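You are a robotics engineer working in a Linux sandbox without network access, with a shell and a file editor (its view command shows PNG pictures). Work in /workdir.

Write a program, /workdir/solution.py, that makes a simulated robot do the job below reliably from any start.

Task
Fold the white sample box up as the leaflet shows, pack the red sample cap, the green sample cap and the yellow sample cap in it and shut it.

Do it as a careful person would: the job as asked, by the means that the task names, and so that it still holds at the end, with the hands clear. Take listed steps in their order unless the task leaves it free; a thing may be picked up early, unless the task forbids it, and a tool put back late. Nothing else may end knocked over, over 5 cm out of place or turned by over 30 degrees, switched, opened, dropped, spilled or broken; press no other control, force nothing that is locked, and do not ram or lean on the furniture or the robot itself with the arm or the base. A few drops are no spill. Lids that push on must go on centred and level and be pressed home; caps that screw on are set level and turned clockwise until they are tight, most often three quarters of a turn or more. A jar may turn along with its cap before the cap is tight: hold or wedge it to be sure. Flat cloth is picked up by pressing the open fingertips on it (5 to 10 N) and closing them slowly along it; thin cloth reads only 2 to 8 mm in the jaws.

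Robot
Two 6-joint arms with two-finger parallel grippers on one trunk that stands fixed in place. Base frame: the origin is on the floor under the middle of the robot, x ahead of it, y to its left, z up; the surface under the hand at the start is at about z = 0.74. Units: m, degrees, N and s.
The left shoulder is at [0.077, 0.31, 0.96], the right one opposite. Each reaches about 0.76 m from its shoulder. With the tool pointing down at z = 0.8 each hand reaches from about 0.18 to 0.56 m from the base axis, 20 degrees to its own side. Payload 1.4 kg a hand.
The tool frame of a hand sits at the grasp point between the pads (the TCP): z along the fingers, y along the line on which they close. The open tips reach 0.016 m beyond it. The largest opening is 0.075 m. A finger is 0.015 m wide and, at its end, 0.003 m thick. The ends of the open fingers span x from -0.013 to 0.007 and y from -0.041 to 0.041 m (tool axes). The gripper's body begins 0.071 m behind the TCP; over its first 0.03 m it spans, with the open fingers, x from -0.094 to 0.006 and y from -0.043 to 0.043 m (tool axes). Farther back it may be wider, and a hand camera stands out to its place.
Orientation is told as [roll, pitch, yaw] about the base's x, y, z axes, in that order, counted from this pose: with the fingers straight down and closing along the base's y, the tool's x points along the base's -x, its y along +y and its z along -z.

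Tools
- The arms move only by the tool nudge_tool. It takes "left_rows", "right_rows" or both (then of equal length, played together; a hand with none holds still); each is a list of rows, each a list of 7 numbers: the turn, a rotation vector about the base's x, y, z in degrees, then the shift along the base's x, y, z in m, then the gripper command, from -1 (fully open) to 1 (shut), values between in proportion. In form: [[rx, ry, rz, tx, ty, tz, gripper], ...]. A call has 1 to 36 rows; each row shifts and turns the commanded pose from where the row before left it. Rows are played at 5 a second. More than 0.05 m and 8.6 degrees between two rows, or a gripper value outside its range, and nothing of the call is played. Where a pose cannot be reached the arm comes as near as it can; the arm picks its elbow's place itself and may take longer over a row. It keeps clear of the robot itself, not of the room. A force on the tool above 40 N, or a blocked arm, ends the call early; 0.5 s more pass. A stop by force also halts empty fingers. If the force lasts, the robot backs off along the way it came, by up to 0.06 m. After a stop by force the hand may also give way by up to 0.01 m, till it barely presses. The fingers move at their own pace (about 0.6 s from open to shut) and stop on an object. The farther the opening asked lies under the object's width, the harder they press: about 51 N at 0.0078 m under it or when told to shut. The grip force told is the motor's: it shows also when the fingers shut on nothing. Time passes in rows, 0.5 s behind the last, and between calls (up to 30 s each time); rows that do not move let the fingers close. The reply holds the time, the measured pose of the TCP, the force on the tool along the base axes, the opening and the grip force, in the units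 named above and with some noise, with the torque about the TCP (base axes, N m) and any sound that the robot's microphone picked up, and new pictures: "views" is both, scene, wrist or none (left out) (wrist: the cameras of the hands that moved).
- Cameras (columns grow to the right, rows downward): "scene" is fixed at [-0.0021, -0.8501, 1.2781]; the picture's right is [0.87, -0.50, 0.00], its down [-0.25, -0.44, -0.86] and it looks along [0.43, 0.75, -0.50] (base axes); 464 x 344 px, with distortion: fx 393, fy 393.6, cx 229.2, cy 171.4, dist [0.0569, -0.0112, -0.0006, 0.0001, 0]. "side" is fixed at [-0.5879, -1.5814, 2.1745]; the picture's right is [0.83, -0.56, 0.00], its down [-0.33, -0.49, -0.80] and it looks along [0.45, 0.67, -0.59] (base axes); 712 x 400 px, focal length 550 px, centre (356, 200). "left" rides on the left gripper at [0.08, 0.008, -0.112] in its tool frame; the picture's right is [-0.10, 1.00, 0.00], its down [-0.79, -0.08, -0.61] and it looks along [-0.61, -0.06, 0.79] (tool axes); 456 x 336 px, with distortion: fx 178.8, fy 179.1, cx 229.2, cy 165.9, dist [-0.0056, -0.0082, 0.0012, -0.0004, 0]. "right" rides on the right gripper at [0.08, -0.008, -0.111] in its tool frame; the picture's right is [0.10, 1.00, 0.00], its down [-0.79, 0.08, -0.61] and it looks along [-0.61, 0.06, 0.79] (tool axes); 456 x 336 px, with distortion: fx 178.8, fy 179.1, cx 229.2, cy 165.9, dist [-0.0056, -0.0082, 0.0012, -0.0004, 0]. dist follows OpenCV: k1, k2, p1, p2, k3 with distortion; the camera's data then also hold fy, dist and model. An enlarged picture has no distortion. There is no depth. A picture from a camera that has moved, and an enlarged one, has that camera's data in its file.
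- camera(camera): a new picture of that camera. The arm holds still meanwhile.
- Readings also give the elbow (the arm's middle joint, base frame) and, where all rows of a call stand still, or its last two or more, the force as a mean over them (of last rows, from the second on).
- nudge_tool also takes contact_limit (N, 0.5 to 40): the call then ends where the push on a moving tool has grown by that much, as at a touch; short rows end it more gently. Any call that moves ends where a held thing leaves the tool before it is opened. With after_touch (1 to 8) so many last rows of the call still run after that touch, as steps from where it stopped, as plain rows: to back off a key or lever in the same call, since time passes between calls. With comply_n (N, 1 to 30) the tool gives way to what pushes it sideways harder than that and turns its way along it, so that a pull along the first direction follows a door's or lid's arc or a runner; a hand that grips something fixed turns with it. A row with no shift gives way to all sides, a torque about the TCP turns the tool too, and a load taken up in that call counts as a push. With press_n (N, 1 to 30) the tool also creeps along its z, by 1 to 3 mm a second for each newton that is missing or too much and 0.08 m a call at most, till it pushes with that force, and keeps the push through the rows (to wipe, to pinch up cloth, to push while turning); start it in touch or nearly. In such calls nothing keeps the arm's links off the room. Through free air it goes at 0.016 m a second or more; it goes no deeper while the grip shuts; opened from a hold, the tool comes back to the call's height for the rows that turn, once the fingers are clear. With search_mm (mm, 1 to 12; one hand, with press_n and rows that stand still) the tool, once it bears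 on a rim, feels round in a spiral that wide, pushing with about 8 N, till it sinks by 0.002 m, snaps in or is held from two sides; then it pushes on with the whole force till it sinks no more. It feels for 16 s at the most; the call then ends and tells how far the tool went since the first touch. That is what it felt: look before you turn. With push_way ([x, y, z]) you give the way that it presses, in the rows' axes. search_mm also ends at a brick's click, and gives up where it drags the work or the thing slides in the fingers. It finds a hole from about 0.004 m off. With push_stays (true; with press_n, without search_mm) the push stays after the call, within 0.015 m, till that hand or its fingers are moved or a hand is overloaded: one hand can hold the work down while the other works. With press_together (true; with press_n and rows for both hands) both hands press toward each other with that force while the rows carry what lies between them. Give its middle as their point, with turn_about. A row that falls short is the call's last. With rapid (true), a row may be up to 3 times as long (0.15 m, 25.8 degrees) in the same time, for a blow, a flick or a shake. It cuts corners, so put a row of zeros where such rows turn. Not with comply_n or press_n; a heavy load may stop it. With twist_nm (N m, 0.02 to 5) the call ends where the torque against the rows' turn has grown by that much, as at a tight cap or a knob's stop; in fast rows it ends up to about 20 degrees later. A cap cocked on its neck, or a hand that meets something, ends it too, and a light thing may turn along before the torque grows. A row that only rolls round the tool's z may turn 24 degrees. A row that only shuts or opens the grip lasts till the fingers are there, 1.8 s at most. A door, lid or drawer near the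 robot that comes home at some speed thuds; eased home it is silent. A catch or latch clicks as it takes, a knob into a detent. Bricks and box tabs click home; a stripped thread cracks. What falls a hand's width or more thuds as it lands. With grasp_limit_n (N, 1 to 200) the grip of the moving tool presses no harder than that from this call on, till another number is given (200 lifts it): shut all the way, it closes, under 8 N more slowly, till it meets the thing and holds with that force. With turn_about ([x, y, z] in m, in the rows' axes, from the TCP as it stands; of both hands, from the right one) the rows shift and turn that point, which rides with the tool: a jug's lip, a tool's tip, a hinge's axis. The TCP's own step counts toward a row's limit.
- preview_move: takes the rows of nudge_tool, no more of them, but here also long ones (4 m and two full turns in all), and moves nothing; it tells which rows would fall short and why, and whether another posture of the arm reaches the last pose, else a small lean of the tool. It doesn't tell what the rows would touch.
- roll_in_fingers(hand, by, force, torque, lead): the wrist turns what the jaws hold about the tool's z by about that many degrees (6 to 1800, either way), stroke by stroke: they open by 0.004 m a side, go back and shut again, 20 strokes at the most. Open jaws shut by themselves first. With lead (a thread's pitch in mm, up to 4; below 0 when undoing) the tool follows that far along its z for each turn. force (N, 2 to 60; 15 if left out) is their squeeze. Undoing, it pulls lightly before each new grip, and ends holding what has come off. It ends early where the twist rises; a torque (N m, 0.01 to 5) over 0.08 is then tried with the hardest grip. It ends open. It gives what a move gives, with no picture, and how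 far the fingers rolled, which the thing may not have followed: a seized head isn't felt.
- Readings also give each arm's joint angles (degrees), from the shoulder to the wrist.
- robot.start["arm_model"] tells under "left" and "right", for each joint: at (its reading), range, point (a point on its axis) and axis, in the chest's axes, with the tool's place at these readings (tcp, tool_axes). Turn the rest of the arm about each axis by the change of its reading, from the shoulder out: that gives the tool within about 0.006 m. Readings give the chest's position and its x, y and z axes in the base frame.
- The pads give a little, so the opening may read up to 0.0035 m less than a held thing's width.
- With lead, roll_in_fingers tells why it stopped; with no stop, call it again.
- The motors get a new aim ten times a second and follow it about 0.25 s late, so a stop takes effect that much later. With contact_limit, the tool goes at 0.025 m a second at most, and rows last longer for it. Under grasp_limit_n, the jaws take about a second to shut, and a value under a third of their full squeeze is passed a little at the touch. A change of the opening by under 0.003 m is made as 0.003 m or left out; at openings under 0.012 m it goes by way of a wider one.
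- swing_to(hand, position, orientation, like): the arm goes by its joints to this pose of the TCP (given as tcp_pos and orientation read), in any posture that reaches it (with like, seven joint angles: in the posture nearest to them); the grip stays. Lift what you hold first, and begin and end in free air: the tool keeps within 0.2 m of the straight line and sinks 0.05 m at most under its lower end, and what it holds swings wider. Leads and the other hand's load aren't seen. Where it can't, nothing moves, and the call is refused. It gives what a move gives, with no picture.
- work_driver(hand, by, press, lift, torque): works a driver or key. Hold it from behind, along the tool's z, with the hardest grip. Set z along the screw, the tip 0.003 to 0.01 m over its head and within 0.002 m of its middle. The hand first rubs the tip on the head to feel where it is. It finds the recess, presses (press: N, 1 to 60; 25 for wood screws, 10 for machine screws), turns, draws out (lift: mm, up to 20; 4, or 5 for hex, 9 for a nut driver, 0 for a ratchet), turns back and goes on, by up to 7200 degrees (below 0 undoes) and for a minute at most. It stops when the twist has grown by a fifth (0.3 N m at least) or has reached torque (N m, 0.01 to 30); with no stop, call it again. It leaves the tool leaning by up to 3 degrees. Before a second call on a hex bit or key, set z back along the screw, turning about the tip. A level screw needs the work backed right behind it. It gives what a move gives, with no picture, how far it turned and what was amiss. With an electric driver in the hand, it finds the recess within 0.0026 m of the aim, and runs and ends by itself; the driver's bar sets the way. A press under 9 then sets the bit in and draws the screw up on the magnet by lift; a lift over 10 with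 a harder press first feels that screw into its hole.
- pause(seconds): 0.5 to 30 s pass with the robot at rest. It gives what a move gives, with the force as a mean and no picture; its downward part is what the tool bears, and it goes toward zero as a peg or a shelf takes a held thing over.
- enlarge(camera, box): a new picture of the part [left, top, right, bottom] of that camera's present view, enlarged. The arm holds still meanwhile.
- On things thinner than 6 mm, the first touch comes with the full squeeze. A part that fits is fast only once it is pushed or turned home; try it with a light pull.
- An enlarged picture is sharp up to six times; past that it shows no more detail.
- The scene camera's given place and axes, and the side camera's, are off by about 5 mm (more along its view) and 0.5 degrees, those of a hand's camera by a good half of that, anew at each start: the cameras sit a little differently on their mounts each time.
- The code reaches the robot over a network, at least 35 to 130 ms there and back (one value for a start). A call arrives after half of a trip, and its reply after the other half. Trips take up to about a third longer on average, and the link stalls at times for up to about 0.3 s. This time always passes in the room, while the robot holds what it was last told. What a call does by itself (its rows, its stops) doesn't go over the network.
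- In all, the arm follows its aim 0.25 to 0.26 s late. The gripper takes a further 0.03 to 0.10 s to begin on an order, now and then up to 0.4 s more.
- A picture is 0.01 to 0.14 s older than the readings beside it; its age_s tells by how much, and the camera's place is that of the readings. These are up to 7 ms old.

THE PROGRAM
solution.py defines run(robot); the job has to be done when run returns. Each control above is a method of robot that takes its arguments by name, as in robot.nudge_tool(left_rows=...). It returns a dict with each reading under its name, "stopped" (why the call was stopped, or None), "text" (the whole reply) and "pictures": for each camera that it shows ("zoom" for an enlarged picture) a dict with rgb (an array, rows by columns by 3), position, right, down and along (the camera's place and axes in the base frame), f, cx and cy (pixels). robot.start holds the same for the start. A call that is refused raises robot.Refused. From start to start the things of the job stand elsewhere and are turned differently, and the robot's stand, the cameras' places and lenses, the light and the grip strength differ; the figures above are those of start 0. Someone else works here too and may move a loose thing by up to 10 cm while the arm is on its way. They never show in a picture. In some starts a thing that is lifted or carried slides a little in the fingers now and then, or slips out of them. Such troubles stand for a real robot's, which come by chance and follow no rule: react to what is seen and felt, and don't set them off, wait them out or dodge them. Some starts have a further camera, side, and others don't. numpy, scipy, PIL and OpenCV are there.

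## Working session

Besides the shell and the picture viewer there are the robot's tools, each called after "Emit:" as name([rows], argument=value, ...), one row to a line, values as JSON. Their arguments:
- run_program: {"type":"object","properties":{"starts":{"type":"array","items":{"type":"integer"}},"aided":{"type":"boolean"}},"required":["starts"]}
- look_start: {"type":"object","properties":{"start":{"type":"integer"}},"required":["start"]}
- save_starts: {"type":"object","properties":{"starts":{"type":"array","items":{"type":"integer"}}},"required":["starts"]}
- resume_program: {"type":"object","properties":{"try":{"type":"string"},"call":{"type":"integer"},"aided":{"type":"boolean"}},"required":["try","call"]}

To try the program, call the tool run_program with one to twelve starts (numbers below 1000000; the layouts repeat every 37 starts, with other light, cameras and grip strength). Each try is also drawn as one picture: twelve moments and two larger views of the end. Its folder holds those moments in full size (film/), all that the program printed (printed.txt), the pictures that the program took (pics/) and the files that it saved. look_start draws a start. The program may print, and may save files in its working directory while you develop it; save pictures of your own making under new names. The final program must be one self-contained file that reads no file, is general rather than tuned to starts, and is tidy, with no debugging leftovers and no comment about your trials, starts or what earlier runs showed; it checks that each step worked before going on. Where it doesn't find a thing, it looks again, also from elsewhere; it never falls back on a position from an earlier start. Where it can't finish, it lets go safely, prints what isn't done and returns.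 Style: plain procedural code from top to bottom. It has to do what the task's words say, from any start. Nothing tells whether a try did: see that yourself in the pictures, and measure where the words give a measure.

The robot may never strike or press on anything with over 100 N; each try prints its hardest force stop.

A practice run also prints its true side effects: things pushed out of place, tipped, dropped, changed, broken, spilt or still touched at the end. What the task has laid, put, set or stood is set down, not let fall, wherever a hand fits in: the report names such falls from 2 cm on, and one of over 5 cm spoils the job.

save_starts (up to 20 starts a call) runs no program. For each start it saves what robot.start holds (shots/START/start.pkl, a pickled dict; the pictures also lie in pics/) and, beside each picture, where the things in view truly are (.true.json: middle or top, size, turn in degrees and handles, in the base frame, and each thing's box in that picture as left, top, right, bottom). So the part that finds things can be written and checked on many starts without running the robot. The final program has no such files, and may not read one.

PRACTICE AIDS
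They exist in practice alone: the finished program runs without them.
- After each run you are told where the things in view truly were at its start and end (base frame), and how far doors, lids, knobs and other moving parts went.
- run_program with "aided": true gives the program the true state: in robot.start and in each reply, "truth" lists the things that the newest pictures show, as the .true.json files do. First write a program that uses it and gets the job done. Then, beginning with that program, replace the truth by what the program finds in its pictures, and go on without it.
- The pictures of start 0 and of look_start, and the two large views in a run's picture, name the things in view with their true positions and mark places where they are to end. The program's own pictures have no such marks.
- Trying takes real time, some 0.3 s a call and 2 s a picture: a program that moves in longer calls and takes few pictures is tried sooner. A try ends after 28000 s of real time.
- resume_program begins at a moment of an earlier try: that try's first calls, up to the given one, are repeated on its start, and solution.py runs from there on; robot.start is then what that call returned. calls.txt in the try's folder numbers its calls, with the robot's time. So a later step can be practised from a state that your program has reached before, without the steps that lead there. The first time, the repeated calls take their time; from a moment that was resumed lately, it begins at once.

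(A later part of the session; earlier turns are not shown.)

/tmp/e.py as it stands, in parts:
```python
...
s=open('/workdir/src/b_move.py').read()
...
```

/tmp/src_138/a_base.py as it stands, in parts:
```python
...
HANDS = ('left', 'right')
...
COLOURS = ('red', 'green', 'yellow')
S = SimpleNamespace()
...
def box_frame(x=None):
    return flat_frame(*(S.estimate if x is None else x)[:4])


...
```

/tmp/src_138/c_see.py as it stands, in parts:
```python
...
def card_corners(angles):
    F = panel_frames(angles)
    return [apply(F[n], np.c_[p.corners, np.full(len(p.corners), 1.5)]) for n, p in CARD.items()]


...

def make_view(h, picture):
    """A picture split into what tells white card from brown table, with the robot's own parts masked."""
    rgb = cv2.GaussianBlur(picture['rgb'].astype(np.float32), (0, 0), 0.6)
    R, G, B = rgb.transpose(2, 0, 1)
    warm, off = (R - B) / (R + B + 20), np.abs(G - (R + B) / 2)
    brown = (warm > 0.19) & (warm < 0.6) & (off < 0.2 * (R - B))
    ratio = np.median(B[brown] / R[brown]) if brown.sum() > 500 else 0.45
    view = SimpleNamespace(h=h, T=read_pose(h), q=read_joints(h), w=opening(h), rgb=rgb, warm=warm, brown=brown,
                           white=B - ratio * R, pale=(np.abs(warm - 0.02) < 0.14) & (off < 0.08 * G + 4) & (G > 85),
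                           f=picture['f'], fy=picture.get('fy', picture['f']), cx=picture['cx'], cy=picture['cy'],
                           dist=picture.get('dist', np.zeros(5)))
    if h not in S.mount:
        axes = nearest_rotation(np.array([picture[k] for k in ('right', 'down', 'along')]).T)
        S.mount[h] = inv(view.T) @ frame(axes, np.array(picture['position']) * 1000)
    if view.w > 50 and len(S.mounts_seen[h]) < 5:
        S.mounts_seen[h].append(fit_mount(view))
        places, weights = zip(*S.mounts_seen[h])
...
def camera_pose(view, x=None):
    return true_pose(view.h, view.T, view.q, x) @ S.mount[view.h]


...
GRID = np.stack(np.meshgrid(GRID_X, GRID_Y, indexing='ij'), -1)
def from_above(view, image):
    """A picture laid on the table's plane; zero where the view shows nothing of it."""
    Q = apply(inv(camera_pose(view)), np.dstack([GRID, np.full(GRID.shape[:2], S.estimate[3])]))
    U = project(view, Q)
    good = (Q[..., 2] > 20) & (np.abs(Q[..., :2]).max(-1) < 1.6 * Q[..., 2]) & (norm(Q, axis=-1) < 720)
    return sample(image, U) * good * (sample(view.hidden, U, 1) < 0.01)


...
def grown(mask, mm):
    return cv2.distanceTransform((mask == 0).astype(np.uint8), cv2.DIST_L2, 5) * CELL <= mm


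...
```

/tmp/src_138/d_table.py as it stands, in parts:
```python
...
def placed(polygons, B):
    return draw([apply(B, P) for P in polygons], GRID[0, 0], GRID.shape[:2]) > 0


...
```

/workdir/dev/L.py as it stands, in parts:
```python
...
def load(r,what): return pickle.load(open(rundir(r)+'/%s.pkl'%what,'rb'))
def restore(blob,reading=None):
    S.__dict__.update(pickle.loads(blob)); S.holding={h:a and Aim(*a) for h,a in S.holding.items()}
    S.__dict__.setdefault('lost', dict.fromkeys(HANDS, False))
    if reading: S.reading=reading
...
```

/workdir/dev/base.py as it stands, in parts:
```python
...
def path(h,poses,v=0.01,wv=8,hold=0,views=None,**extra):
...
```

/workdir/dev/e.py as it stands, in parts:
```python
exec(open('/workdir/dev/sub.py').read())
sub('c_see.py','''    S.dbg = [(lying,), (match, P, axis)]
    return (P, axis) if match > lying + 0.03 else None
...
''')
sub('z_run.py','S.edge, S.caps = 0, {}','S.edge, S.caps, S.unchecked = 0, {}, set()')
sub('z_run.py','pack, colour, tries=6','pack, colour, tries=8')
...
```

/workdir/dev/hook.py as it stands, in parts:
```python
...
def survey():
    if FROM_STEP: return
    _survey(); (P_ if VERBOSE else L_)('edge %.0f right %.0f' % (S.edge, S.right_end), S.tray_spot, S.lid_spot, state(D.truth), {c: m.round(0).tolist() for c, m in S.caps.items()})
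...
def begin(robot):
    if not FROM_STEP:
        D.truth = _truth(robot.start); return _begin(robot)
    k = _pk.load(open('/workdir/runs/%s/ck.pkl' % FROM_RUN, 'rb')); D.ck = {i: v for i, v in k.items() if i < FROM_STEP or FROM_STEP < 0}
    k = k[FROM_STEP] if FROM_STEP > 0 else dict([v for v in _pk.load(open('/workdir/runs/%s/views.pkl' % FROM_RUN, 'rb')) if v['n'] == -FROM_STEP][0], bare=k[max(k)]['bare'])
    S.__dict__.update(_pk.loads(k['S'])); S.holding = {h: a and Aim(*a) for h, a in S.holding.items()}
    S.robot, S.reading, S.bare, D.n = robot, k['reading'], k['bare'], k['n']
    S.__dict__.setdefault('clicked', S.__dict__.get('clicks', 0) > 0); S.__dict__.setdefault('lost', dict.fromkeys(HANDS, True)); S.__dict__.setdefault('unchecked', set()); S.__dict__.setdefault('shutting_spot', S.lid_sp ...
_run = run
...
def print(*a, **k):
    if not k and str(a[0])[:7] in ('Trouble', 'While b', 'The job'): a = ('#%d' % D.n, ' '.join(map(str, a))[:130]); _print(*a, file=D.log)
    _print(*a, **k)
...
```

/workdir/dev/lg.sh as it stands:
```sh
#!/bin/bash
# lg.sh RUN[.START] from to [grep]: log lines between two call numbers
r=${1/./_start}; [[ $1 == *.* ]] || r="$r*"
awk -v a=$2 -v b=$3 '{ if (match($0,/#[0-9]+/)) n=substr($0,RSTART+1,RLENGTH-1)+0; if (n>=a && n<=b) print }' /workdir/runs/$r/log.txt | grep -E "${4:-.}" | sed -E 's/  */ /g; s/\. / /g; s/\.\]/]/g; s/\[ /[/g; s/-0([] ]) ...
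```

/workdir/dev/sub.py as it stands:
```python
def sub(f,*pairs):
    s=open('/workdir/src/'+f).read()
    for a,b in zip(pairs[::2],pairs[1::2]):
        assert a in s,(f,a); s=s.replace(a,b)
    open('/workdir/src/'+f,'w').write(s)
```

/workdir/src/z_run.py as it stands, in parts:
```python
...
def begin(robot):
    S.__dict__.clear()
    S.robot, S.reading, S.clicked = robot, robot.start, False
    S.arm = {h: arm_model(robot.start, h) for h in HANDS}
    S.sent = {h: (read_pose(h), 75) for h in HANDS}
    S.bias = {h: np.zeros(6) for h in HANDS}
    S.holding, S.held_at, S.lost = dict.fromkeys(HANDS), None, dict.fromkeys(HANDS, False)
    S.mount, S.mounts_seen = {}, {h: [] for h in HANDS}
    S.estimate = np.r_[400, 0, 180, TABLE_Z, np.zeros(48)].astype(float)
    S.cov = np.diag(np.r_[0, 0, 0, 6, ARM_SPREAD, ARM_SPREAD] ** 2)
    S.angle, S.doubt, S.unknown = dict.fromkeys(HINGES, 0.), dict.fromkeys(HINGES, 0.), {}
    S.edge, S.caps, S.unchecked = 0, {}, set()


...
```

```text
truly, at the end (base frame, m): white sample box middle [0.424, 0.027, 0.741], turned 176.0 degrees; red sample cap middle [0.42, -0.015, 0.756], turned -133.0 degrees; green sample cap middle [0.389, 0.047, 0.756], turned -25.0 degrees; yellow sample cap middle [0.457, 0.046, 0.756], turned 110.0 degrees; white sample box wall top middle [0.43, 0.115, 0.793], turned to 82.5 degrees (shut 90.0, open 0.0); white sample box right front ear middle [0.373, 0.119, 0.767], turned to 89.6 degrees (shut 90.0, open 0.0); white sample box right side middle [0.338, 0.033, 0.767], turned to 90.2 degrees (shut 90.0, open 0.0); white sample box right lid wing middle [0.344, 0.028, 0.769], turned to 95.1 degrees (shut 90.0, open 0.0); white sample box inner wall middle [0.43, 0.111, 0.768], turned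 to 96.7 degrees (shut 90.0, open 0.0); white sample box front wall middle [0.43, 0.118, 0.767], turned to 89.5 degrees (shut 90.0, open 0.0); white sample box lid middle [0.424, 0.02, 0.789], turned to 94.4 degrees (shut 90.0, open 0.0); white sample box lid flap middle [0.43, 0.107, 0.765], turned to 85.3 degrees (shut 90.0, open 0.0); white sample box left front ear middle [0.487, 0.111, 0.767], turned to 89.6 degrees (shut 90.0, open 0.0); white sample box right back ear middle [0.36, -0.057, 0.767], turned to 90.2 degrees (shut 90.0, open 0.0); white sample box left lid wing middle [0.501, 0.017, 0.77], turned to 102.2 degrees (shut 90.0, open 0.0); white sample box back wall middle [0.418, -0.066, 0.767], turned to 87.7 degrees (shut 90.0, open 0.0)
truly, parts that move: white sample box right back ear turns from 90 (shut) to 0 (open) degrees: 0 at the start, -78.6 to 172 on the way, 90.2 at the end; white sample box right side turns from 90 (shut) to 0 (open) degrees: 0 at the start, 0 to 161.1 on the way, 90.2 at the end; white sample box right lid wing turns from 90 (shut) to 0 (open) degrees: 0 at the start, -0.7 to 172 on the way, 95.1 at the end; white sample box back wall turns from 90 (shut) to 0 (open) degrees: -0 at the start, -2.2 to 90.6 on the way, 87.7 at the end; white sample box right front ear turns from 90 (shut) to 0 (open) degrees: -0 at the start, -78.7 to 172 on the way, 89.6 at the end; white sample box lid turns from 90 (shut) to 0 (open) degrees: 0 at the start, -1 to 94.4 on the way, 94.4 at the end; white sample box front wall turns from 90 (shut) to 0 (open) degrees: -0 at the start, -0.3 to 90.8 on the way, 89.5 at the end; white sample box left back ear turns from 90 (shut) to 0 (open) degrees: 0 at the start, -78.4 to 158.4 on the way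, 89.5 at the end
#27 Trouble before the caps are out of the way: stopped in row 2 (left hand): the held thing left the tool; the commanded pose is now 
1@15 x3
19@525 x3
The box is folded, packed and shut.
calls 719 clock 1093.2

start 136: the program ran to its end; ended at 384 s after 241 calls; force stops 0; side effects: none; picture: runs/139_start136/film.png
truly, at the start (base frame, m): white sample box middle [0.494, -0.191, 0.741], turned -178.0 degrees; red sample cap middle [0.388, 0.13, 0.753], turned -87.0 degrees; white sample box inside top [0.494, -0.193, 0.743], turned -178.0 degrees; green sample cap middle [0.632, 0.087, 0.753], turned -110.0 degrees; yellow sample cap middle [0.674, 0.183, 0.753], turned 110.0 degrees; white sample box right front ear middle [0.379, -0.077, 0.741], turned to -0.0 degrees (shut 90.0, open 0.0); white sample box right side middle [0.382, -0.195, 0.741], turned to 0.0 degrees (shut 90.0, open 0.0); white sample box inner wall middle [0.489, -0.017, 0.741], turned to 0.0 degrees (shut 90.0, open 0.0); white sample box wall top middle [0.49, -0.045, 0.741], turned to -0.0 degrees (shut 90.0, open 0.0); purple paste jar middle [0.385, 0.345, 0.759], turned -90.0 degrees; white sample box front wall middle [0.491, -0.074, 0.741], turned to -0.0 degrees (shut 90.0, open 0.0); white sample box right back ear middle [0.386, -0.311, 0.741], turned to 0.0 degrees (shut 90.0, open 0.0); white sample box back wall middle [0.498, -0.308, 0.741], turned to -0.0 degrees (shut 90.0, open 0.0); white sample box left front ear middle [0.603, -0.07, 0.741], turned to -0.0 degrees (shut 90.0, open 0.0); white sample box left side middle [0.607, -0.188, 0.741], turned to 0.0 degrees (shut 90.0, open 0.0); white sample box right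 lid wing middle [0.4, -0.427, 0.741], turned to 0.0 degrees (shut 90.0, open 0.0)
truly, at the end (base frame, m): white sample box middle [0.465, -0.171, 0.742], turned 179.0 degrees; red sample cap middle [0.44, 0.161, 0.753], turned -79.0 degrees; white sample box inside top [0.465, -0.173, 0.743], turned 179.0 degrees; green sample cap middle [0.519, 0.202, 0.753], turned -103.0 degrees; yellow sample cap middle [0.674, 0.183, 0.753], turned 110.0 degrees; white sample box right lid wing middle [0.358, -0.402, 0.742], turned to 0.0 degrees (shut 90.0, open 0.0); white sample box right front ear middle [0.355, -0.051, 0.742], turned to 0.0 degrees (shut 90.0, open 0.0); white sample box right back ear middle [0.35, -0.285, 0.742], turned to 0.0 degrees (shut 90.0, open 0.0); white sample box lid middle [0.46, -0.4, 0.741], turned to -0.0 degrees (shut 90.0, open 0.0); white sample box right side middle [0.352, -0.169, 0.742], turned to 0.0 degrees (shut 90.0, open 0.0); white sample box inner wall middle [0.468, 0.003, 0.742], turned to 0.0 degrees (shut 90.0, open 0.0); white sample box wall top middle [0.468, -0.025, 0.742], turned to -0.0 degrees (shut 90.0, open 0.0); white sample box front wall middle [0.467, -0.054, 0.742], turned to 0.0 degrees (shut 90.0, open 0.0); white sample box back wall middle [0.462, -0.288, 0.742], turned to 0.0 degrees (shut 90.0, open 0.0); white sample box lid flap middle [0.457, -0.508, 0.742], turned to 0.0 degrees (shut 90.0, open 0.0); white sample box left lid wing middle [0.562, -0.406, 0.742], turned to 0.0 degrees (shut 90.0, open 0.0)
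truly, parts that move: white sample box right front ear turns from 90 (shut) to 0 (open) degrees: -0 at the start, -0 to -0 on the way, 0 at the end; white sample box right side turns from 90 (shut) to 0 (open) degrees: 0 at the start, 0 to 1.1 on the way, 0 at the end; white sample box inner wall turns from 90 (shut) to 0 (open) degrees: 0 at the start, 0 to 0 on the way, 0 at the end; white sample box wall top turns from 90 (shut) to 0 (open) degrees: -0 at the start, -0 to -0 on the way, -0 at the end; white sample box front wall turns from 90 (shut) to 0 (open) degrees: -0 at the start, -0 to -0 on the way, 0 at the end; white sample box right back ear turns from 90 (shut) to 0 (open) degrees: 0 at the start, 0 to 0 on the way, 0 at the end; white sample box back wall turns from 90 (shut) to 0 (open) degrees: -0 at the start, -0 to -0 on the way, 0 at the end; white sample box left front ear turns from 90 (shut) to 0 (open) degrees: -0 at the start, -0 to -0 on the way, 0 at the end
1@15 x2
#89 Trouble before a side is up: the left hand is held up
#122 Trouble before a side is up: the left hand is held up
#155 Trouble before a side is up: the left hand is held up
#188 Trouble before a side is up: the left hand is held up
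#221 Trouble before a side is up: the left hand is held up
3@72 x5
#237 The job is not finished: could not see to it that a side is up
calls 241 clock 383.8
```

```bash
cd /workdir; W=170 dev/lg.sh 139.136 0 95 | cut -c1-170 | grep -v CAPS | tail -75; grep -h "^edge" runs/139_start*/log.txt | cut -c1-70
```

```text
 #26 put_aside/move_cap l [101 -326 41] w57 F[1 -1 1]
 #27 move_cap/bring_cap/travel l [44 -350 47] w57 F[0 0 -1]
 #28 move_cap/set_down/settle l [43 -350 39] w57 F[0 0 -1]
 lag l [1 -0.9 -0.3] aim [44 -351 39]
 #29 move_cap/set_down/settle l [44 -351 17] w57 F[0 0 1]
 lag l [-0.2 0 -2.2] aim [44 -351 15]
 #30 put_aside/move_cap/set_down l [47 -352 6] w57 F[1 0 2]
 #31 put_aside/move_cap/set_down l [44 -350 6] w70 F[0 -1 1]
 #32 put_aside/move_cap/set_down l [46 -351 77] w70 F[-1 1 0]
#34 SEE l move_cap/set_down/glance ok 126/0.87 box 498,-191,182 (494,-191,182)
 #35 move_cap/take_cap/see_cap/travel l [-145 -276 84] w75 F[1 0 1]
 #38 move_cap/take_cap/settle l [-148 -272 49] w75 F[0 0 0]
 lag l [1.1 1.1 -4.9] aim [-147 -271 44]
 #39 move_cap/take_cap/settle l [-147 -270 45] w75 F[1 0 0]
 lag l [-0.3 -0.4 -0.3] aim [-147 -271 44]
 #42 put_aside/move_cap/take_cap l [-145 -270 8] w75 F[0 -1 0]
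 #43 put_aside/move_cap/take_cap l [-146 -270 7] w57 F[0 -1 0]
 #44 put_aside/move_cap l [-145 -270 36] w57 F[0 0 0]
 #45 move_cap/bring_cap/travel l [-41 -390 49] w57 F[0 1 0]
 #46 move_cap/set_down/settle l [-43 -390 47] w57 F[-1 0 0]
 lag l [1.3 -0.4 -2.7] aim [-42 -390 44]
 #47 move_cap/set_down/settle l [-41 -390 43] w57 F[0 1 0]
 lag l [-0.8 0.2 1.4] aim [-42 -390 44]
 #48 move_cap/set_down/settle l [-41 -390 21] w57 F[1 0 -1]
 lag l [-0.5 -0.2 -0.8] aim [-42 -390 20]
 #49 put_aside/move_cap/set_down l [-37 -392 7] w57 F[0 0 0]
 #50 put_aside/move_cap/set_down l [-40 -390 9] w70 F[-1 0 0]
 #51 put_aside/move_cap/set_down l [-41 -390 81] w70 F[-1 0 -1]
#53 SEE l move_cap/set_down/glance ok 105/0.84 box 499,-191,181 (494,-191,182)
1@15 the caps are out of the way x2: box 499,-191,181 (494,-191,182)
==== step 2 call 53 the card lies where it is folded
 #54 drag/hold/travel r [-20 160 73] w0 F[0 0 -1]
#56 SEE r drag/hold/look/glance ok 138/0.93 box 498,-191,182 (494,-191,182)
 #57 go_to/drag/hold r [-21 162 12] w0 F[-2 0 -1]
 #58 go_to/drag/hold r [-19 161 3] w0 F[-1 0 4]
 #59 go_to/drag/hold r [-19 161 3] w0 F[0 -1 9]
 #60 drag/hold/travel l [39 -180 76] w0 F[1 -1 0]
#62 SEE l drag/hold/look/glance ok 209/0.97 box 498,-192,182 (494,-191,182)
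 #63 go_to/drag/hold l [40 -181 13] w0 F[-1 1 1] r [-19 161 3] w0 F[0 0 8]
 #64 go_to/drag/hold l [41 -183 4] w0 F[1 -1 3] r [-19 160 3] w0 F[0 0 7]
 #65 go_to/drag/hold l [41 -183 3] w0 F[0 0 7]
 #66 go_to/drag l [33 -177 3] w0 F[-3 2 6] r [-25 163 3] w0 F[-2 2 4]
 lag l [7 -2.9 -0.4] aim [40 -180 3]
 lag r [5.3 -3.1 0.3] aim [-20 160 3]
 #67 go_to/drag l [38 -180 3] w0 F[-2 2 6] r [-21 160 3] w0 F[-2 2 7]
 #68 go_to/drag l [37 -179 3] w0 F[0 0 8] r [-22 162 2] w0 F[1 -1 7]
 #69 go_to/drag l [38 -179 4] w0 F[0 -1 1] r [-22 162 3] w0 F[-1 0 1]
 #70 go_to/drag l [41 -182 90] w0 F[0 -1 0] r [-19 161 91] w0 F[-1 0 0]
#72 SEE r drag/look/glance ok 147/0.92 box 466,-171,180 (463,-171,180)
2@53 the card lies where it is folded x1: box 466,-171,180 (463,-171,180)
==== step 3 call 72 a side is up
 #73 fold_side/side_hand/park/travel l [182 -552 198] w75 F[0 0 0]
 #74 fold_side/side_hand/hold/travel r [-1 53 75] w0 F[0 1 0]
#76 SEE r fold_side/side_hand/hold/look/glance ok 147/0.97 box 466,-171,180 (463,-171,180)
 #77 fold_side/side_hand/hold r [0 53 13] w0 F[1 0 0]
 #78 fold_side/side_hand/hold r [1 55 3] w0 F[1 0 2]
 #79 fold_side/side_hand/hold r [1 57 -1] w0 F[1 1 25]
 #80 fold_side/push_over/travel l [113 -52 91] w75 F[0 0 0]
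#82 SEE l fold_side/push_over/look/glance ok 202/0.96 box 467,-172,180 (463,-171,180)
 #83 fold/fold_side/push_over l [111 -49 23] w75 F[0 -1 1] r [2 57 -1] w0 F[0 0 24]
 #84 fold_side/push_over/settle l [110 -50 15] w75 F[0 -1 0] r [2 57 -1] w0 F[1 -1 23]
 lag l [-1.4 -0.3 -0.7] aim [145 -50 6]
 #85 fold_side/push_over/settle l [108 -49 14] w75 F[2 -2 1] r [2 57 -1] w0 F[1 1 24]
 lag l [0.7 -0.9 0.6] aim [145 -50 6]
 #86 fold/fold_side/push_over l [106 -52 -4] w75 F[0 -1 1] r [2 57 -1] w0 F[1 0 24]
 #87 fold/fold_side/push_over l [98 -52 -2] w75 F[6 1 1] r [6 56 -1] w0 F[-4 1 24]
 #88 fold/fold_side/push_over l [34 -44 58] w75 F[0 0 1] r [2 56 -1] w0 F[-4 1 24]
 #89 fold_side/push_over/trace l [26 -34 73] w75 F[0 -1 0] r [1 56 -1] w0 F[-3 0 24]
 lag l [36.4 -17.7 -24.1] aim [98 -50 36]
#89 Trouble before a side is up: the left hand is held up
 #90 fold/recover/back_off l [27 -34 73] w75 F[0 0 0]
 #91 fold/recover/back_off l [28 -34 97] w75 F[0 0 -1]
 #92 fold/recover/back_off r [-2 54 3] w0 F[1 0 1]
 #93 fold/recover/back_off r [3 56 97] w0 F[0 0 0]
 #94 recover/overlook/travel l [189 -502 203] w75 F[0 0 1]
edge 290 right -600 [ 385. -175.  180.] [385.  30. 180.] box 505,-211,
edge 190 right -550 [ 402. -175.  180.] [402.  30. 180.] box 413,-180,
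edge 346 right -458 [ 423.6 -125.   180. ] [423.6  30.  180. ] box 496
edge 273 right -505 [ 385. -130.  180.] [385.  30. 180.] box 501,56,16
edge 284 right -600 [ 385. -175.  180.] [385.  30. 180.] box 463,-205,
edge 329 right -550 [ 406.8 -175.   180. ] [406.8  30.  180. ] box 483
edge 346 right -540 [ 423.6 -165.   180. ] [423.6  30.  180. ] box 487
edge 295 right -650 [ 385. -175.  180.] [385.  30. 180.] box 494,-203,
edge 278 right -585 [ 385. -175.  180.] [385.  30. 180.] box 450,-116,
edge 273 right -600 [ 385. -175.  180.] [385.  30. 180.] box 449,-249,
edge 334 right -595 [ 412.4 -175.   180. ] [412.4  30.  180. ] box 495
edge 379 right -540 [ 457.2 -165.   180. ] [457.2  30.  180. ] box 498
```

View /workdir/runs/139_start136/film.png

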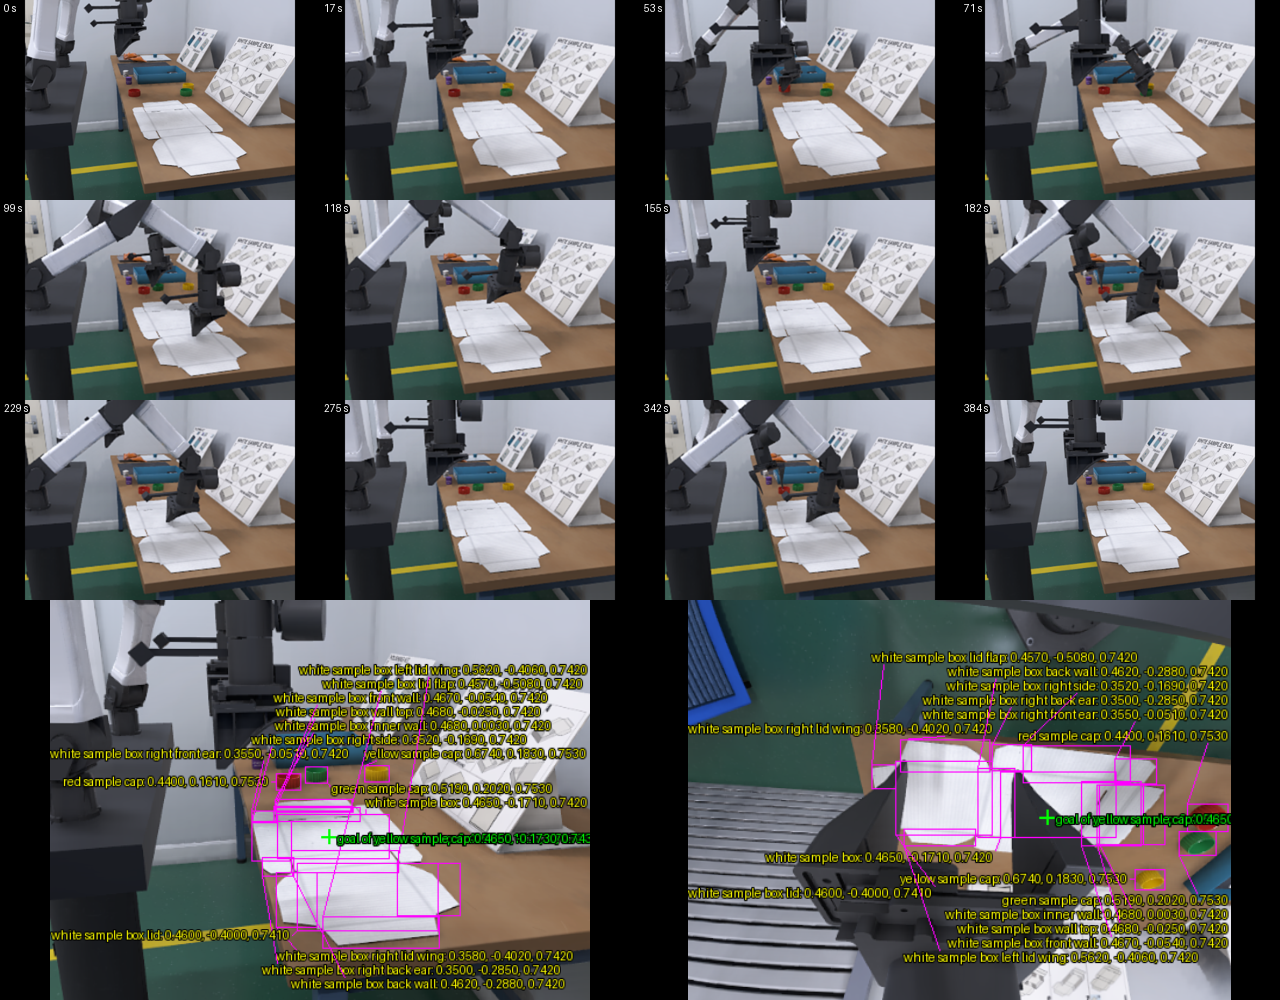

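```bash
cd /workdir; cat dev/L.py; sed -n 1,40p dev/sv.py; ls runs | wc -l; ls runs/139_start136 runs/139_start136/pics | head -40
```

```text
"""offline access to the program and to a run's records"""
import sys,glob,pickle,types,os
os.chdir('/workdir')
exec(''.join(open(f).read() for f in sorted(glob.glob('/workdir/src/*.py'))))
np.set_printoptions(suppress=True,linewidth=220)
def rundir(r): return sorted(glob.glob("/workdir/runs/%s"%(r.replace(".","_start") if "." in r else r+"*")))[0]
def load(r,what): return pickle.load(open(rundir(r)+'/%s.pkl'%what,'rb'))
def restore(blob,reading=None):
    S.__dict__.update(pickle.loads(blob)); S.holding={h:a and Aim(*a) for h,a in S.holding.items()}
    S.__dict__.setdefault('lost', dict.fromkeys(HANDS, False))
    if reading: S.reading=reading
def _chain(a,b,r,n): return [(*(np.array(a,float)+(np.array(b,float)-a)*t),r) for t in np.linspace(0,1,n)]
_BODY=np.array([(x,y,-75,13) for x in(-84,-58,-32,-6) for y in(-31,0,31)]+_chain((-44,0,-112),(-44,0,-175),29,4)+_chain((0,0,-150),(60,0,-131),9,4)+[(90,0,-121,19)],float)
_FINGER=np.array([(0,1.6,13,3),(0,2,4,4),(-10,2,4,4),(1,3,-9,5),(-22,3,-9,5),(1,6,-24,6),(-18,6,-24,6),(-36,6,-24,6),(-4,13,-50,11),(-30,13,-50,11),(-52,13,-48,11),(-72,13,-56,10),(-88,13,-60,8)],float)
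def spheres(h,q,w):
    T,pts,axs=forward(h,q)
    F=_FINGER+[0,w/2,0,0]; H=np.vstack([F,F*[1,-1,1,1],_BODY]); H=np.c_[apply(T,H[:,:3]),H[:,3]]
    out=(pts[4]-pts[5])@axs[4]; o=axs[4]*np.sign(out); c=pts[4]-o*abs(out)
    wrist=[(*(c+o*40),36),(*(c+o*66),36),(*c,30),(*pts[3],36),(*((pts[3]+c+o*70)/2),28)]
    A=np.vstack([H,wrist,_chain(pts[2],pts[3],33,8)[:-1],_chain(pts[1],pts[2],36,8)])
    return A,['finger']*26+['rail']*12+['motor']*4+['cam']*5+['wrist']*5+['fore']*7+['upper']*8
def arm_gap(ql,wl,qr,wr):
    A,na=spheres('left',ql,wl); B,nb=spheres('right',qr,wr)
    G=norm(A[:,None,:3]-B[None,:,:3],axis=2)-A[:,None,3]-B[None,:,3]; i,j=np.unravel_index(G.argmin(),G.shape)
    return '%4.0f %s/%s'%(G.min(),na[i],nb[j])
"""sv.py RUN.START...: the survey again from the stored views, with the places for the caps"""
exec(open('/workdir/dev/L.py').read())
import time
def px(P): return (int((600-P[1])/CELL*2), int((900-P[0])/CELL*2))
tiles=[]
for r in sys.argv[1:]:
    V=[v for v in load(r,'views') if 'survey' in v['stack']]; n=[0]
    restore(V[0]['S'],V[0]['reading']); S.clicked=False; S.cov[:3,:3]=0
    def rgb_of(p): return dict(p,rgb=cv2.imdecode(p['png'],1))
    S.robot=types.SimpleNamespace(start={'pictures':{v['h']:rgb_of(v['picture']) for v in V[:2]}})
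    rest=V[2:]; T=V[0]['truth']
    def overlook(h,y,far=False):
        for v in rest:
            if v['h']==h and (v['reading'][h+'_tcp_pos'][0]>0.34)==far and abs(v['reading'][h+'_tcp_pos'][1]*1000-y)<60:
                S.reading=v['reading']; return make_view(h,rgb_of(v['picture']))
        v=[v for v in rest if v['h']==h][-1]; S.reading=v['reading']; w=make_view(h,rgb_of(v['picture'])); w.hidden[:]=1; return w
    t=time.time()
    try: survey()
    except Failed as e: print(r,e); continue
    img=np.zeros(GRID.shape[:2]+(3,),np.uint8); img[S.bare]=(60,110,150); img[needed_room()]+=np.array((60,40,0),np.uint8)
    img[placed(card_corners(S.angle),box_frame())]=235
    img=cv2.resize(img[::-1,::-1],None,fx=2,fy=2,interpolation=cv2.INTER_NEAREST); out=[]
    col=dict(red=(0,0,255),green=(0,200,0),yellow=(0,230,230))
    for c,m in S.caps.items(): cv2.circle(img,px(m),12,col[c],1)
    def move_cap(colour,place,leans,into_box=False):
        goal=place()[0]; lean=best_lean(colour,goal,0,leans)
        if lean is None: out.append(colour[0]+' unreachable %s'%goal); return False
        height = 40 if value_at(obstacles(colour)[1], np.linspace(S.caps[colour], goal, 30)).min() > CAP_RADIUS + 12 else 72
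        rooms=[cap_grip(colour,p,0,lean)[1] for p in (S.caps[colour],goal)]
        out.append('%s(%d,%d l%d h%d r%d,%d)'%(colour[0],*goal,lean,height,*rooms))
        cv2.line(img,px(S.caps[colour]),px(goal),col[colour],1); cv2.circle(img,px(goal),12,col[colour],-1); S.caps[colour]=goal; return True
    try:
        for _ in range(4):
            if caps_in_the_way(): put_aside(caps_in_the_way()[0])
    except (Failed,Mishap) as e: out.append(str(e))
    tr='(%.0f,%.0f,%.0f)'%(*np.array(T['']['centre'][:2])*1000,T['']['yaw']%360) if T and '' in T else ''
    print(r,'%.0fs box %.0f,%.0f,%.0f'%(time.time()-t,*S.estimate[:2],S.estimate[2]%360),tr,'e%d r%d lid%d'%(S.edge,S.right_end,S.lid_spot[1]),*out); cv2.putText(img,r,(5,45),0,.7,(255,255,255),2); tiles.append(img[20:290,:330])
while len(tiles)%4: tiles.append(tiles[0]*0)
cv2.imwrite('pics/m.png',np.vstack([np.hstack(tiles[i:i+4]) for i in range(0,len(tiles),4)]))
224
runs/139_start136:
calls.txt
ck.pkl
film
film.png
log.txt
pics
printed.txt
rows.pkl
solution.py
views.pkl

runs/139_start136/pics:
000_left.json
000_left.png
000_right.json
000_right.png
000_scene.json
000_scene.png
000_side.json
000_side.png
003_left.json
003_left.png
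007_right.json
007_right.png
011_right.json
011_right.png
014_left.json
014_left.png
018_left.json
018_left.png
023_left.json
023_left.png
028_left.json
028_left.png
042_left.json
042_left.png
046_left.json
046_left.png
050_left.json
```

```bash
cd /workdir; cat > dev/ed1.py <<'EOF'
"""ed1.py RUN.START: survey views and their brown masks laid on the table"""
exec(open('/workdir/dev/L.py').read())
rows=[]
for r in sys.argv[1:]:
    V=[v for v in load(r,'views') if 'survey' in v['stack']]
    ck=load(r,'ck')[1]; restore(ck['S'])
    top=[];bot=[]
    for v in V[2:7]:
        S.reading=v['reading']; w=make_view(v['h'],dict(v['picture'],rgb=cv2.imdecode(v['picture']['png'],1)))
        top.append(cv2.resize(w.rgb[...,::-1].astype(np.uint8),(290,214)))
        img=np.dstack([from_above(w,w.rgb[...,k]) for k in (2,1,0)]).astype(np.uint8)
        img[...,2][from_above(w,w.brown)>0.5]=255
        bot.append(img[::-1,::-1][40:]); print(r,v['h'],camera_pose(w)[:3,3].round())
    rows+=[np.hstack(top),np.hstack(bot)]
cv2.imwrite('pics/m.png',np.vstack(rows))
EOF
python3 dev/ed1.py 139.136 139.120
```

```text
139.136 left [ 188.  332. 1074.]
139.136 right [ 193.  -82. 1070.]
139.136 right [ 193. -332. 1074.]
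139.136 left [ 186.   82. 1074.]
139.136 left [ 286.  119. 1022.]
139.120 left [ 183.  337. 1078.]
139.120 right [ 184.  -94. 1068.]
139.120 right [ 180. -342. 1073.]
139.120 left [ 181.   90. 1077.]
139.120 left [ 278.  130. 1024.]
```

View /workdir/pics/m.png

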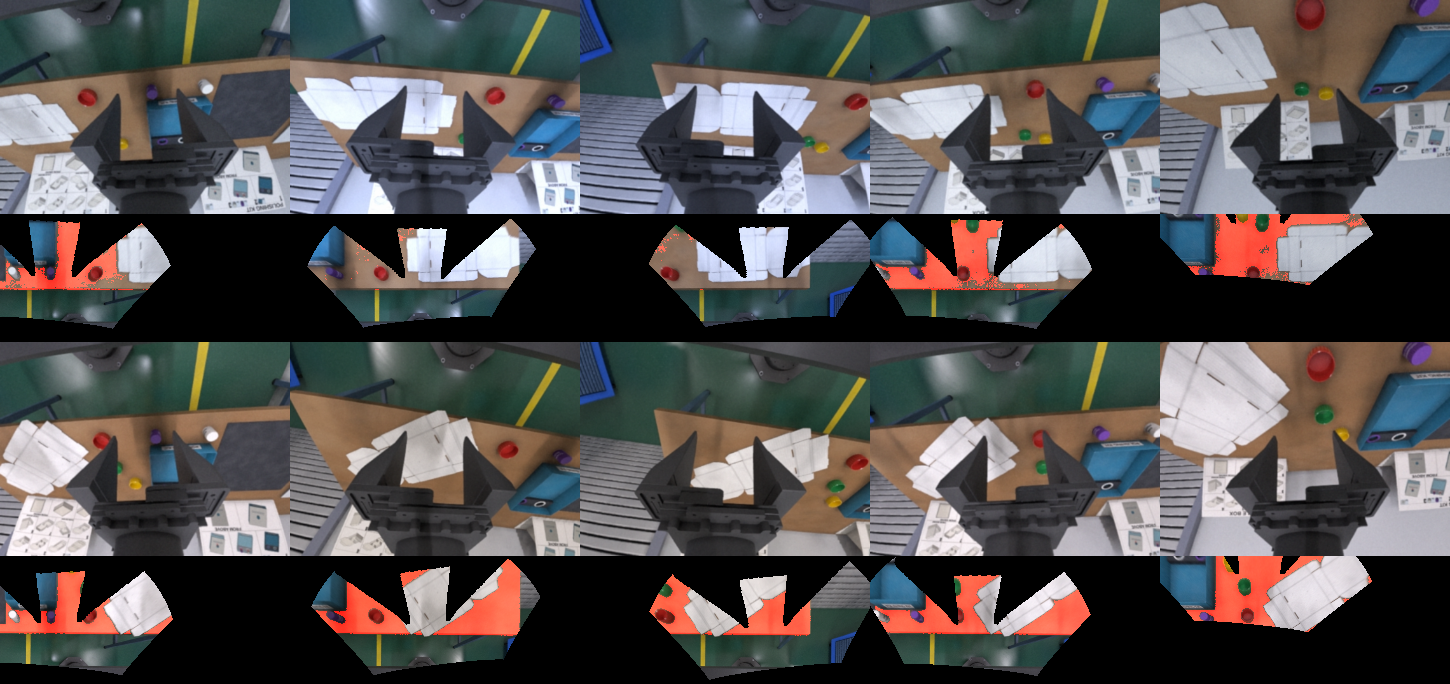

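```bash
cd /workdir; ls shots | wc -l; cat > dev/wb.py <<'EOF'
"""colour of gripper body, card and table in the survey views of all runs"""
exec(open('/workdir/dev/L.py').read())
seen={}
for d in sorted(glob.glob('runs/*/views.pkl'),key=lambda p:-int(p.split('/')[1].split('_')[0])):
    r=d.split('/')[1]; st=r.split('start')[1]
    if st in seen or int(r.split('_')[0])<60: continue
    try:
        V=[v for v in pickle.load(open(d,'rb')) if 'survey' in v['stack']]; ck=pickle.load(open(d.replace('views','ck'),'rb'))[1]
    except Exception as e: continue
    if len(V)<6: continue
    restore(ck['S']); out=[]
    for v in (V[5],V[3]):
        S.reading=v['reading']; w=make_view(v['h'],dict(v['picture'],rgb=cv2.imdecode(v['picture']['png'],1)))
        img=np.dstack([from_above(w,w.rgb[...,k]) for k in range(3)]); ok=cv2.erode((img.sum(2)>0).astype(np.uint8),np.ones((3,3)))>0
        card=placed(card_corners(S.angle),box_frame())
        c=np.median(img[ok&~grown(~card,12)],0); t=np.median(img[ok&ck['bare']&~grown(card,15)&(GRID[...,0]>S.edge+10)],0)
        g=np.median(w.rgb[235:285,150:310].reshape(-1,3),0); g2=w.rgb[235:285,150:310].reshape(-1,3).mean(0)
        out.append(np.r_[c,t,g2])
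    seen[st]=np.array(out)
pickle.dump(seen,open('/tmp/wb.pkl','wb'))
A=np.vstack(list(seen.values())); print(len(seen))
W=lambda c:(c[:,0]-c[:,2])/(c[:,0]+c[:,2]+20)
c,t,g=A[:,:3],A[:,3:6],A[:,6:]
for n,x in (('card',c),('table',t),('grip',g)):
    print(n,'warm',np.percentile(W(x),[0,5,50,95,100]).round(3),'G',np.percentile(x[:,1],[0,5,50,95,100]).round(),'G/RB',np.percentile(x[:,1]/np.sqrt(x[:,0]*x[:,2]),[0,5,50,95,100]).round(3))
L=lambda c:np.log(c[:,0]/c[:,2])
for n,x in (('card',c),('grip',g)): print(n,'slope',np.polyfit(L(x),L(t),1).round(2),'resid',np.std(L(t)-np.polyval(np.polyfit(L(x),L(t),1),L(x))).round(3),'of',L(t).std().round(3),'plain',np.std(L(t)-L(x)).round(3))
names=np.repeat(list(seen),2)
for i in np.r_[np.argsort(W(t))[:6],np.argsort(W(t))[-4:]]: print(names[i],'lr'[i%2],A[i].round(),W(c)[i].round(2),W(t)[i].round(2),(L(t)-L(c))[i].round(2),(L(t)-L(g))[i].round(2))
EOF
python3 dev/wb.py
```

```text
37
61
card warm [-0.066 -0.031  0.012  0.06   0.083] G [145. 182. 214. 243. 255.] G/RB [0.97  0.981 0.998 1.015 1.032]
table warm [0.19  0.226 0.272 0.319 0.349] G [ 77.  89. 102. 127. 142.] G/RB [0.949 0.995 1.03  1.056 1.07 ]
grip warm [-0.106 -0.035  0.025  0.078  0.111] G [49. 50. 61. 76. 92.] G/RB [0.94  0.963 0.985 1.008 1.025]
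card slope [1.08 0.59] resid 0.031 of 0.069 plain 0.031
grip slope [0.65 0.58] resid 0.041 of 0.069 plain 0.05
136 r [229. 239. 254. 154. 119. 101.  63.  67.  80.] -0.05 0.19 0.52 0.66
20 r [186. 206. 214. 123. 104.  77.  54.  58.  59.] -0.07 0.21 0.61 0.57
18 r [199. 216. 224. 144. 122.  90.  65.  69.  70.] -0.06 0.21 0.59 0.55
86 l [224. 229. 235. 118.  96.  72.  58.  60.  63.] -0.02 0.22 0.53 0.57
36 l [197. 199. 205. 122.  96.  75.  59.  57.  58.] -0.02 0.22 0.53 0.47
136 l [213. 218. 231. 126. 100.  76.  62.  64.  71.] -0.04 0.22 0.59 0.63
4 l [226. 216. 201. 147. 107.  70.  68.  63.  57.] 0.05 0.33 0.64 0.58
4 r [241. 230. 216. 147.  97.  68.  80.  73.  66.] 0.05 0.34 0.67 0.58
11 r [216. 198. 184. 147. 103.  67.  63.  57.  53.] 0.07 0.34 0.62 0.61
7 l [227. 207. 193. 138.  94.  61.  71.  61.  55.] 0.08 0.35 0.65 0.55
```

```bash
cd /workdir; cat > dev/wb2.py <<'EOF'
exec(open('/workdir/dev/L.py').read())
ref=pickle.load(open('/tmp/wb.pkl','rb')); seen={}
for d in sorted(glob.glob('runs/*/views.pkl'),key=lambda p:-int(p.split('/')[1].split('_')[0])):
    r=d.split('/')[1]; st=r.split('start')[1]
    if st in seen or int(r.split('_')[0])<60: continue
    try: V=[v for v in pickle.load(open(d,'rb')) if 'survey' in v['stack']]; pickle.load(open(d.replace('views','ck'),'rb'))[1]
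    except Exception as e: continue
    if len(V)<6: continue
    seen[st]=(r,[(v['h'],cv2.GaussianBlur(cv2.imdecode(v['picture']['png'],1).astype(np.float32),(0,0),0.6)) for v in V])
pickle.dump({k:v[0] for k,v in seen.items()},open('/tmp/wbruns.pkl','wb'))
W=lambda c:(c[...,0]-c[...,2])/(c[...,0]+c[...,2]+20)
def whites(rgb,rows,lo,hi):
    P=rgb[:rows].reshape(-1,3); R,G,B=P.T
    return P[(np.abs(R-B)<0.3*G)&(np.abs(2*G-R-B)<0.16*G)&(G>lo)&(P.max(1)<hi)]
for rows,lo,hi in ((170,125,256),(170,125,250),(336,125,250),(200,110,250),(170,150,252)):
  for upto in (1,2,9):
    T=[];C=[];N=[]
    for st,(r,V) in seen.items():
        for i,h in enumerate(HANDS):
            P=np.vstack([whites(rgb,rows,lo,hi) for hh,rgb in V if hh==h][:upto]+[np.full((300,3),200.)])
            g=np.median(P/P.mean(1,keepdims=True),0); T.append(ref[st][i,3:6]/g); C.append(ref[st][i,:3]/g); N.append(len(P))
    T,C=np.array(T),np.array(C)
    print(rows,lo,hi,upto,'table',np.percentile(W(T),[0,5,50,95,100]).round(3),'card',np.percentile(W(C),[0,5,50,95,100]).round(3),'n',np.percentile(N,[0,10,50]).round())
EOF
python3 dev/wb2.py
```

```text
170 125 256 1 table [0.233 0.241 0.263 0.284 0.298] card [-0.032 -0.004  0.001  0.02   0.03 ] n [ 1678.  4337. 14150.]
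170 125 256 2 table [0.232 0.24  0.263 0.284 0.296] card [-0.033 -0.003  0.     0.019  0.026] n [ 3165.  8638. 23090.]
170 125 256 9 table [0.233 0.241 0.262 0.28  0.304] card [-0.024 -0.002  0.     0.006  0.024] n [ 9271. 21194. 46518.]
170 125 250 1 table [0.233 0.241 0.263 0.283 0.293] card [-0.038 -0.004  0.     0.022  0.031] n [ 1678.  4244. 11881.]
170 125 250 2 table [0.231 0.24  0.263 0.282 0.293] card [-0.037 -0.004  0.     0.021  0.039] n [ 3165.  8413. 19404.]
170 125 250 9 table [0.231 0.241 0.262 0.28  0.294] card [-0.036 -0.004  0.     0.007  0.032] n [ 9271. 19178. 41222.]
336 125 250 1 table [0.21  0.241 0.262 0.281 0.296] card [-0.045 -0.006  0.001  0.013  0.049] n [16067. 29770. 39732.]
336 125 250 2 table [0.21  0.24  0.261 0.28  0.293] card [-0.046 -0.007  0.     0.008  0.049] n [30900. 59900. 75328.]
336 125 250 9 table [0.209 0.242 0.262 0.281 0.295] card [-0.042 -0.003  0.002  0.009  0.05 ] n [ 65791.  99234. 134196.]
200 110 250 1 table [0.228 0.241 0.263 0.28  0.298] card [-0.043 -0.004  0.     0.019  0.031] n [ 3642.  7689. 17067.]
200 110 250 2 table [0.227 0.241 0.263 0.279 0.291] card [-0.04  -0.004  0.     0.013  0.03 ] n [ 7189. 16038. 28754.]
200 110 250 9 table [0.223 0.241 0.262 0.279 0.291] card [-0.042 -0.003  0.     0.007  0.033] n [16704. 34158. 57745.]
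170 150 252 1 table [0.233 0.24  0.262 0.28  0.292] card [-0.039 -0.005  0.     0.017  0.034] n [  821.  2593. 10512.]
170 150 252 2 table [0.232 0.24  0.262 0.279 0.292] card [-0.039 -0.005  0.     0.01   0.033] n [ 1802.  5277. 17260.]
170 150 252 9 table [0.231 0.241 0.262 0.28  0.293] card [-0.037 -0.004  0.     0.007  0.034] n [ 5601. 15725. 38549.]
```

```bash
cd /workdir; cat > /tmp/ed.py <<'EOF'
exec(open('/workdir/dev/sub.py').read())
sub('c_see.py', '''def make_view(h, picture):
    """A picture split into what tells white card from brown table, with the robot's own parts masked."""
    rgb = cv2.GaussianBlur(picture['rgb'].astype(np.float32), (0, 0), 0.6)
''', '''def colour_cast(rgb):
    """The tint that a camera gives to the white things under it."""
    P = np.vstack([rgb[:len(rgb) // 2].reshape(-1, 3), np.full((300, 3), 200, np.float32)])
    R, G, B = P.T
    P = P[(np.abs(R - B) < 0.3 * G) & (np.abs(2 * G - R - B) < 0.16 * G) & (G > 125)]
    return np.median(P / P.mean(1, keepdims=True), 0)


def make_view(h, picture):
    """A picture split into what tells white card from brown table, with the robot's own parts masked."""
    rgb = cv2.GaussianBlur(picture['rgb'].astype(np.float32), (0, 0), 0.6)
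    if h not in S.cast:
        S.cast[h] = colour_cast(rgb)
    rgb /= S.cast[h]
''', "brown = (warm > 0.19) &", "brown = (warm > 0.17) &", "np.abs(warm - 0.02) < 0.14", "np.abs(warm - 0.01) < 0.14")
sub('z_run.py', "S.mount, S.mounts_seen = {}, {h: [] for h in HANDS}", "S.cast, S.mount, S.mounts_seen = {}, {}, {h: [] for h in HANDS}")
EOF
python3 /tmp/ed.py
sed -i "s/    S.__dict__.setdefault('lost', dict.fromkeys(HANDS, False))/    S.__dict__.setdefault('lost', dict.fromkeys(HANDS, False)); S.__dict__.setdefault('cast', {})/" dev/L.py
sed -i "s/S.__dict__.setdefault('unchecked', set());/S.__dict__.setdefault('unchecked', set()); S.__dict__.setdefault('cast', {});/" dev/hook.py
cat > dev/sv2.py <<'EOF'
"""sv2.py SRC: the survey again on all stored runs; edge, right end, box and caps against the truth"""
import sys,glob,pickle,types,os
os.environ['OMP_NUM_THREADS']='1'; os.environ['OPENBLAS_NUM_THREADS']='1'
SRC=sys.argv[1]
exec(open('/workdir/dev/L.py').read().replace('/workdir/src',SRC))
cv2.setNumThreads(1)
def one(item):
    st,r=item
    V=[v for v in pickle.load(open('runs/%s/views.pkl'%r,'rb')) if 'survey' in v['stack']]
    restore(V[0]['S'],V[0]['reading']); S.clicked=False; S.cov[:3,:3]=0; S.cast={}
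    def rgb_of(p): return dict(p,rgb=cv2.imdecode(p['png'],1))
    S.robot=types.SimpleNamespace(start={'pictures':{v['h']:rgb_of(v['picture']) for v in V[:2]}})
    rest=V[2:]; T=V[0]['truth']
    def ol(h,y,far=False):
        for v in rest:
            if v['h']==h and (v['reading'][h+'_tcp_pos'][0]>0.34)==far and abs(v['reading'][h+'_tcp_pos'][1]*1000-y)<60:
                S.reading=v['reading']; return make_view(h,rgb_of(v['picture']))
        v=[v for v in rest if v['h']==h][-1]; S.reading=v['reading']; w=make_view(h,rgb_of(v['picture'])); w.hidden[:]=1; return w
    globals()['overlook']=ol
    try: survey()
    except Failed as e: return st,None
    TT={}
    for v in V[::-1]: TT.update(v['truth'] or {})
    jar=TT.get('purple paste jar',{}).get('centre',[np.nan]*2)
    e=[norm(S.caps[c]-np.array(TT[c+' sample cap']['centre'][:2])*1000) if c+' sample cap' in TT else np.nan for c in COLOURS]
    return st,np.r_[jar[0]*1000,jar[1]*1000,S.edge,S.right_end,norm(S.estimate[:2]-np.array(TT['']['centre'][:2])*1000) if '' in TT else np.nan,max(e),S.lid_spot[1]]
from multiprocessing import Pool
R=dict(Pool(os.cpu_count()).map(one,list(pickle.load(open('/tmp/wbruns.pkl','rb')).items())))
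pickle.dump(R,open('/tmp/sv2_%s.pkl'%os.path.basename(SRC),'wb'))
print('failed',[k for k,v in R.items() if v is None]); R={k:v for k,v in R.items() if v is not None}
A=np.array(list(R.values()))
for j in np.unique(A[:,0][np.isfinite(A[:,0])].round()): print(j,np.sort(A[np.abs(A[:,0]-j)<1,2]).round())
print('right-jar y',np.sort(A[:,3]-A[:,1]).round()); print('box',np.nanpercentile(A[:,4],[50,90,100]).round(),'caps',np.nanpercentile(A[:,5],[50,90,100]).round())
EOF
nproc; time python3 dev/sv2.py /tmp/src_138; python3 dev/sv2.py /workdir/src
```

```text
2
failed []
235.0 [170. 170. 175. 185. 190. 190. 190. 190. 195. 195.]
285.0 [222. 222. 228. 228. 234. 234. 234. 234. 234. 234. 239. 239. 245. 245.]
335.0 [267. 273. 273. 278. 278. 278. 278. 278. 284. 284. 284. 284. 290. 290. 290. 295. 295. 295. 295. 295. 301. 306.]
385.0 [312. 323. 329. 329. 334. 334. 334. 334. 346. 346. 346. 346. 346. 357. 379.]
right-jar y [-920. -905. -900. -900. -900. -900. -900. -898. -895. -895. -895. -895. -895. -895. -895. -895. -895. -895. -895. -895. -895. -895. -895. -895. -895. -895. -895. -895. -895. -895. -895. -895. -895. -892. -890. -890.
 -890. -890. -890. -890. -890. -890. -890. -885. -885. -885. -885. -885. -885. -885. -885. -880. -880. -880. -880. -875. -875. -870. -860. -852. -802.]
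box [ 9. 14. 21.] caps [10. 22. 47.]
Still running in the background as job /tmp/bash_jobs.1000/5f566f9132f4 (pid 13290).
real	5m31.587s
user	10m24.522s
sys	0m0.935s
```

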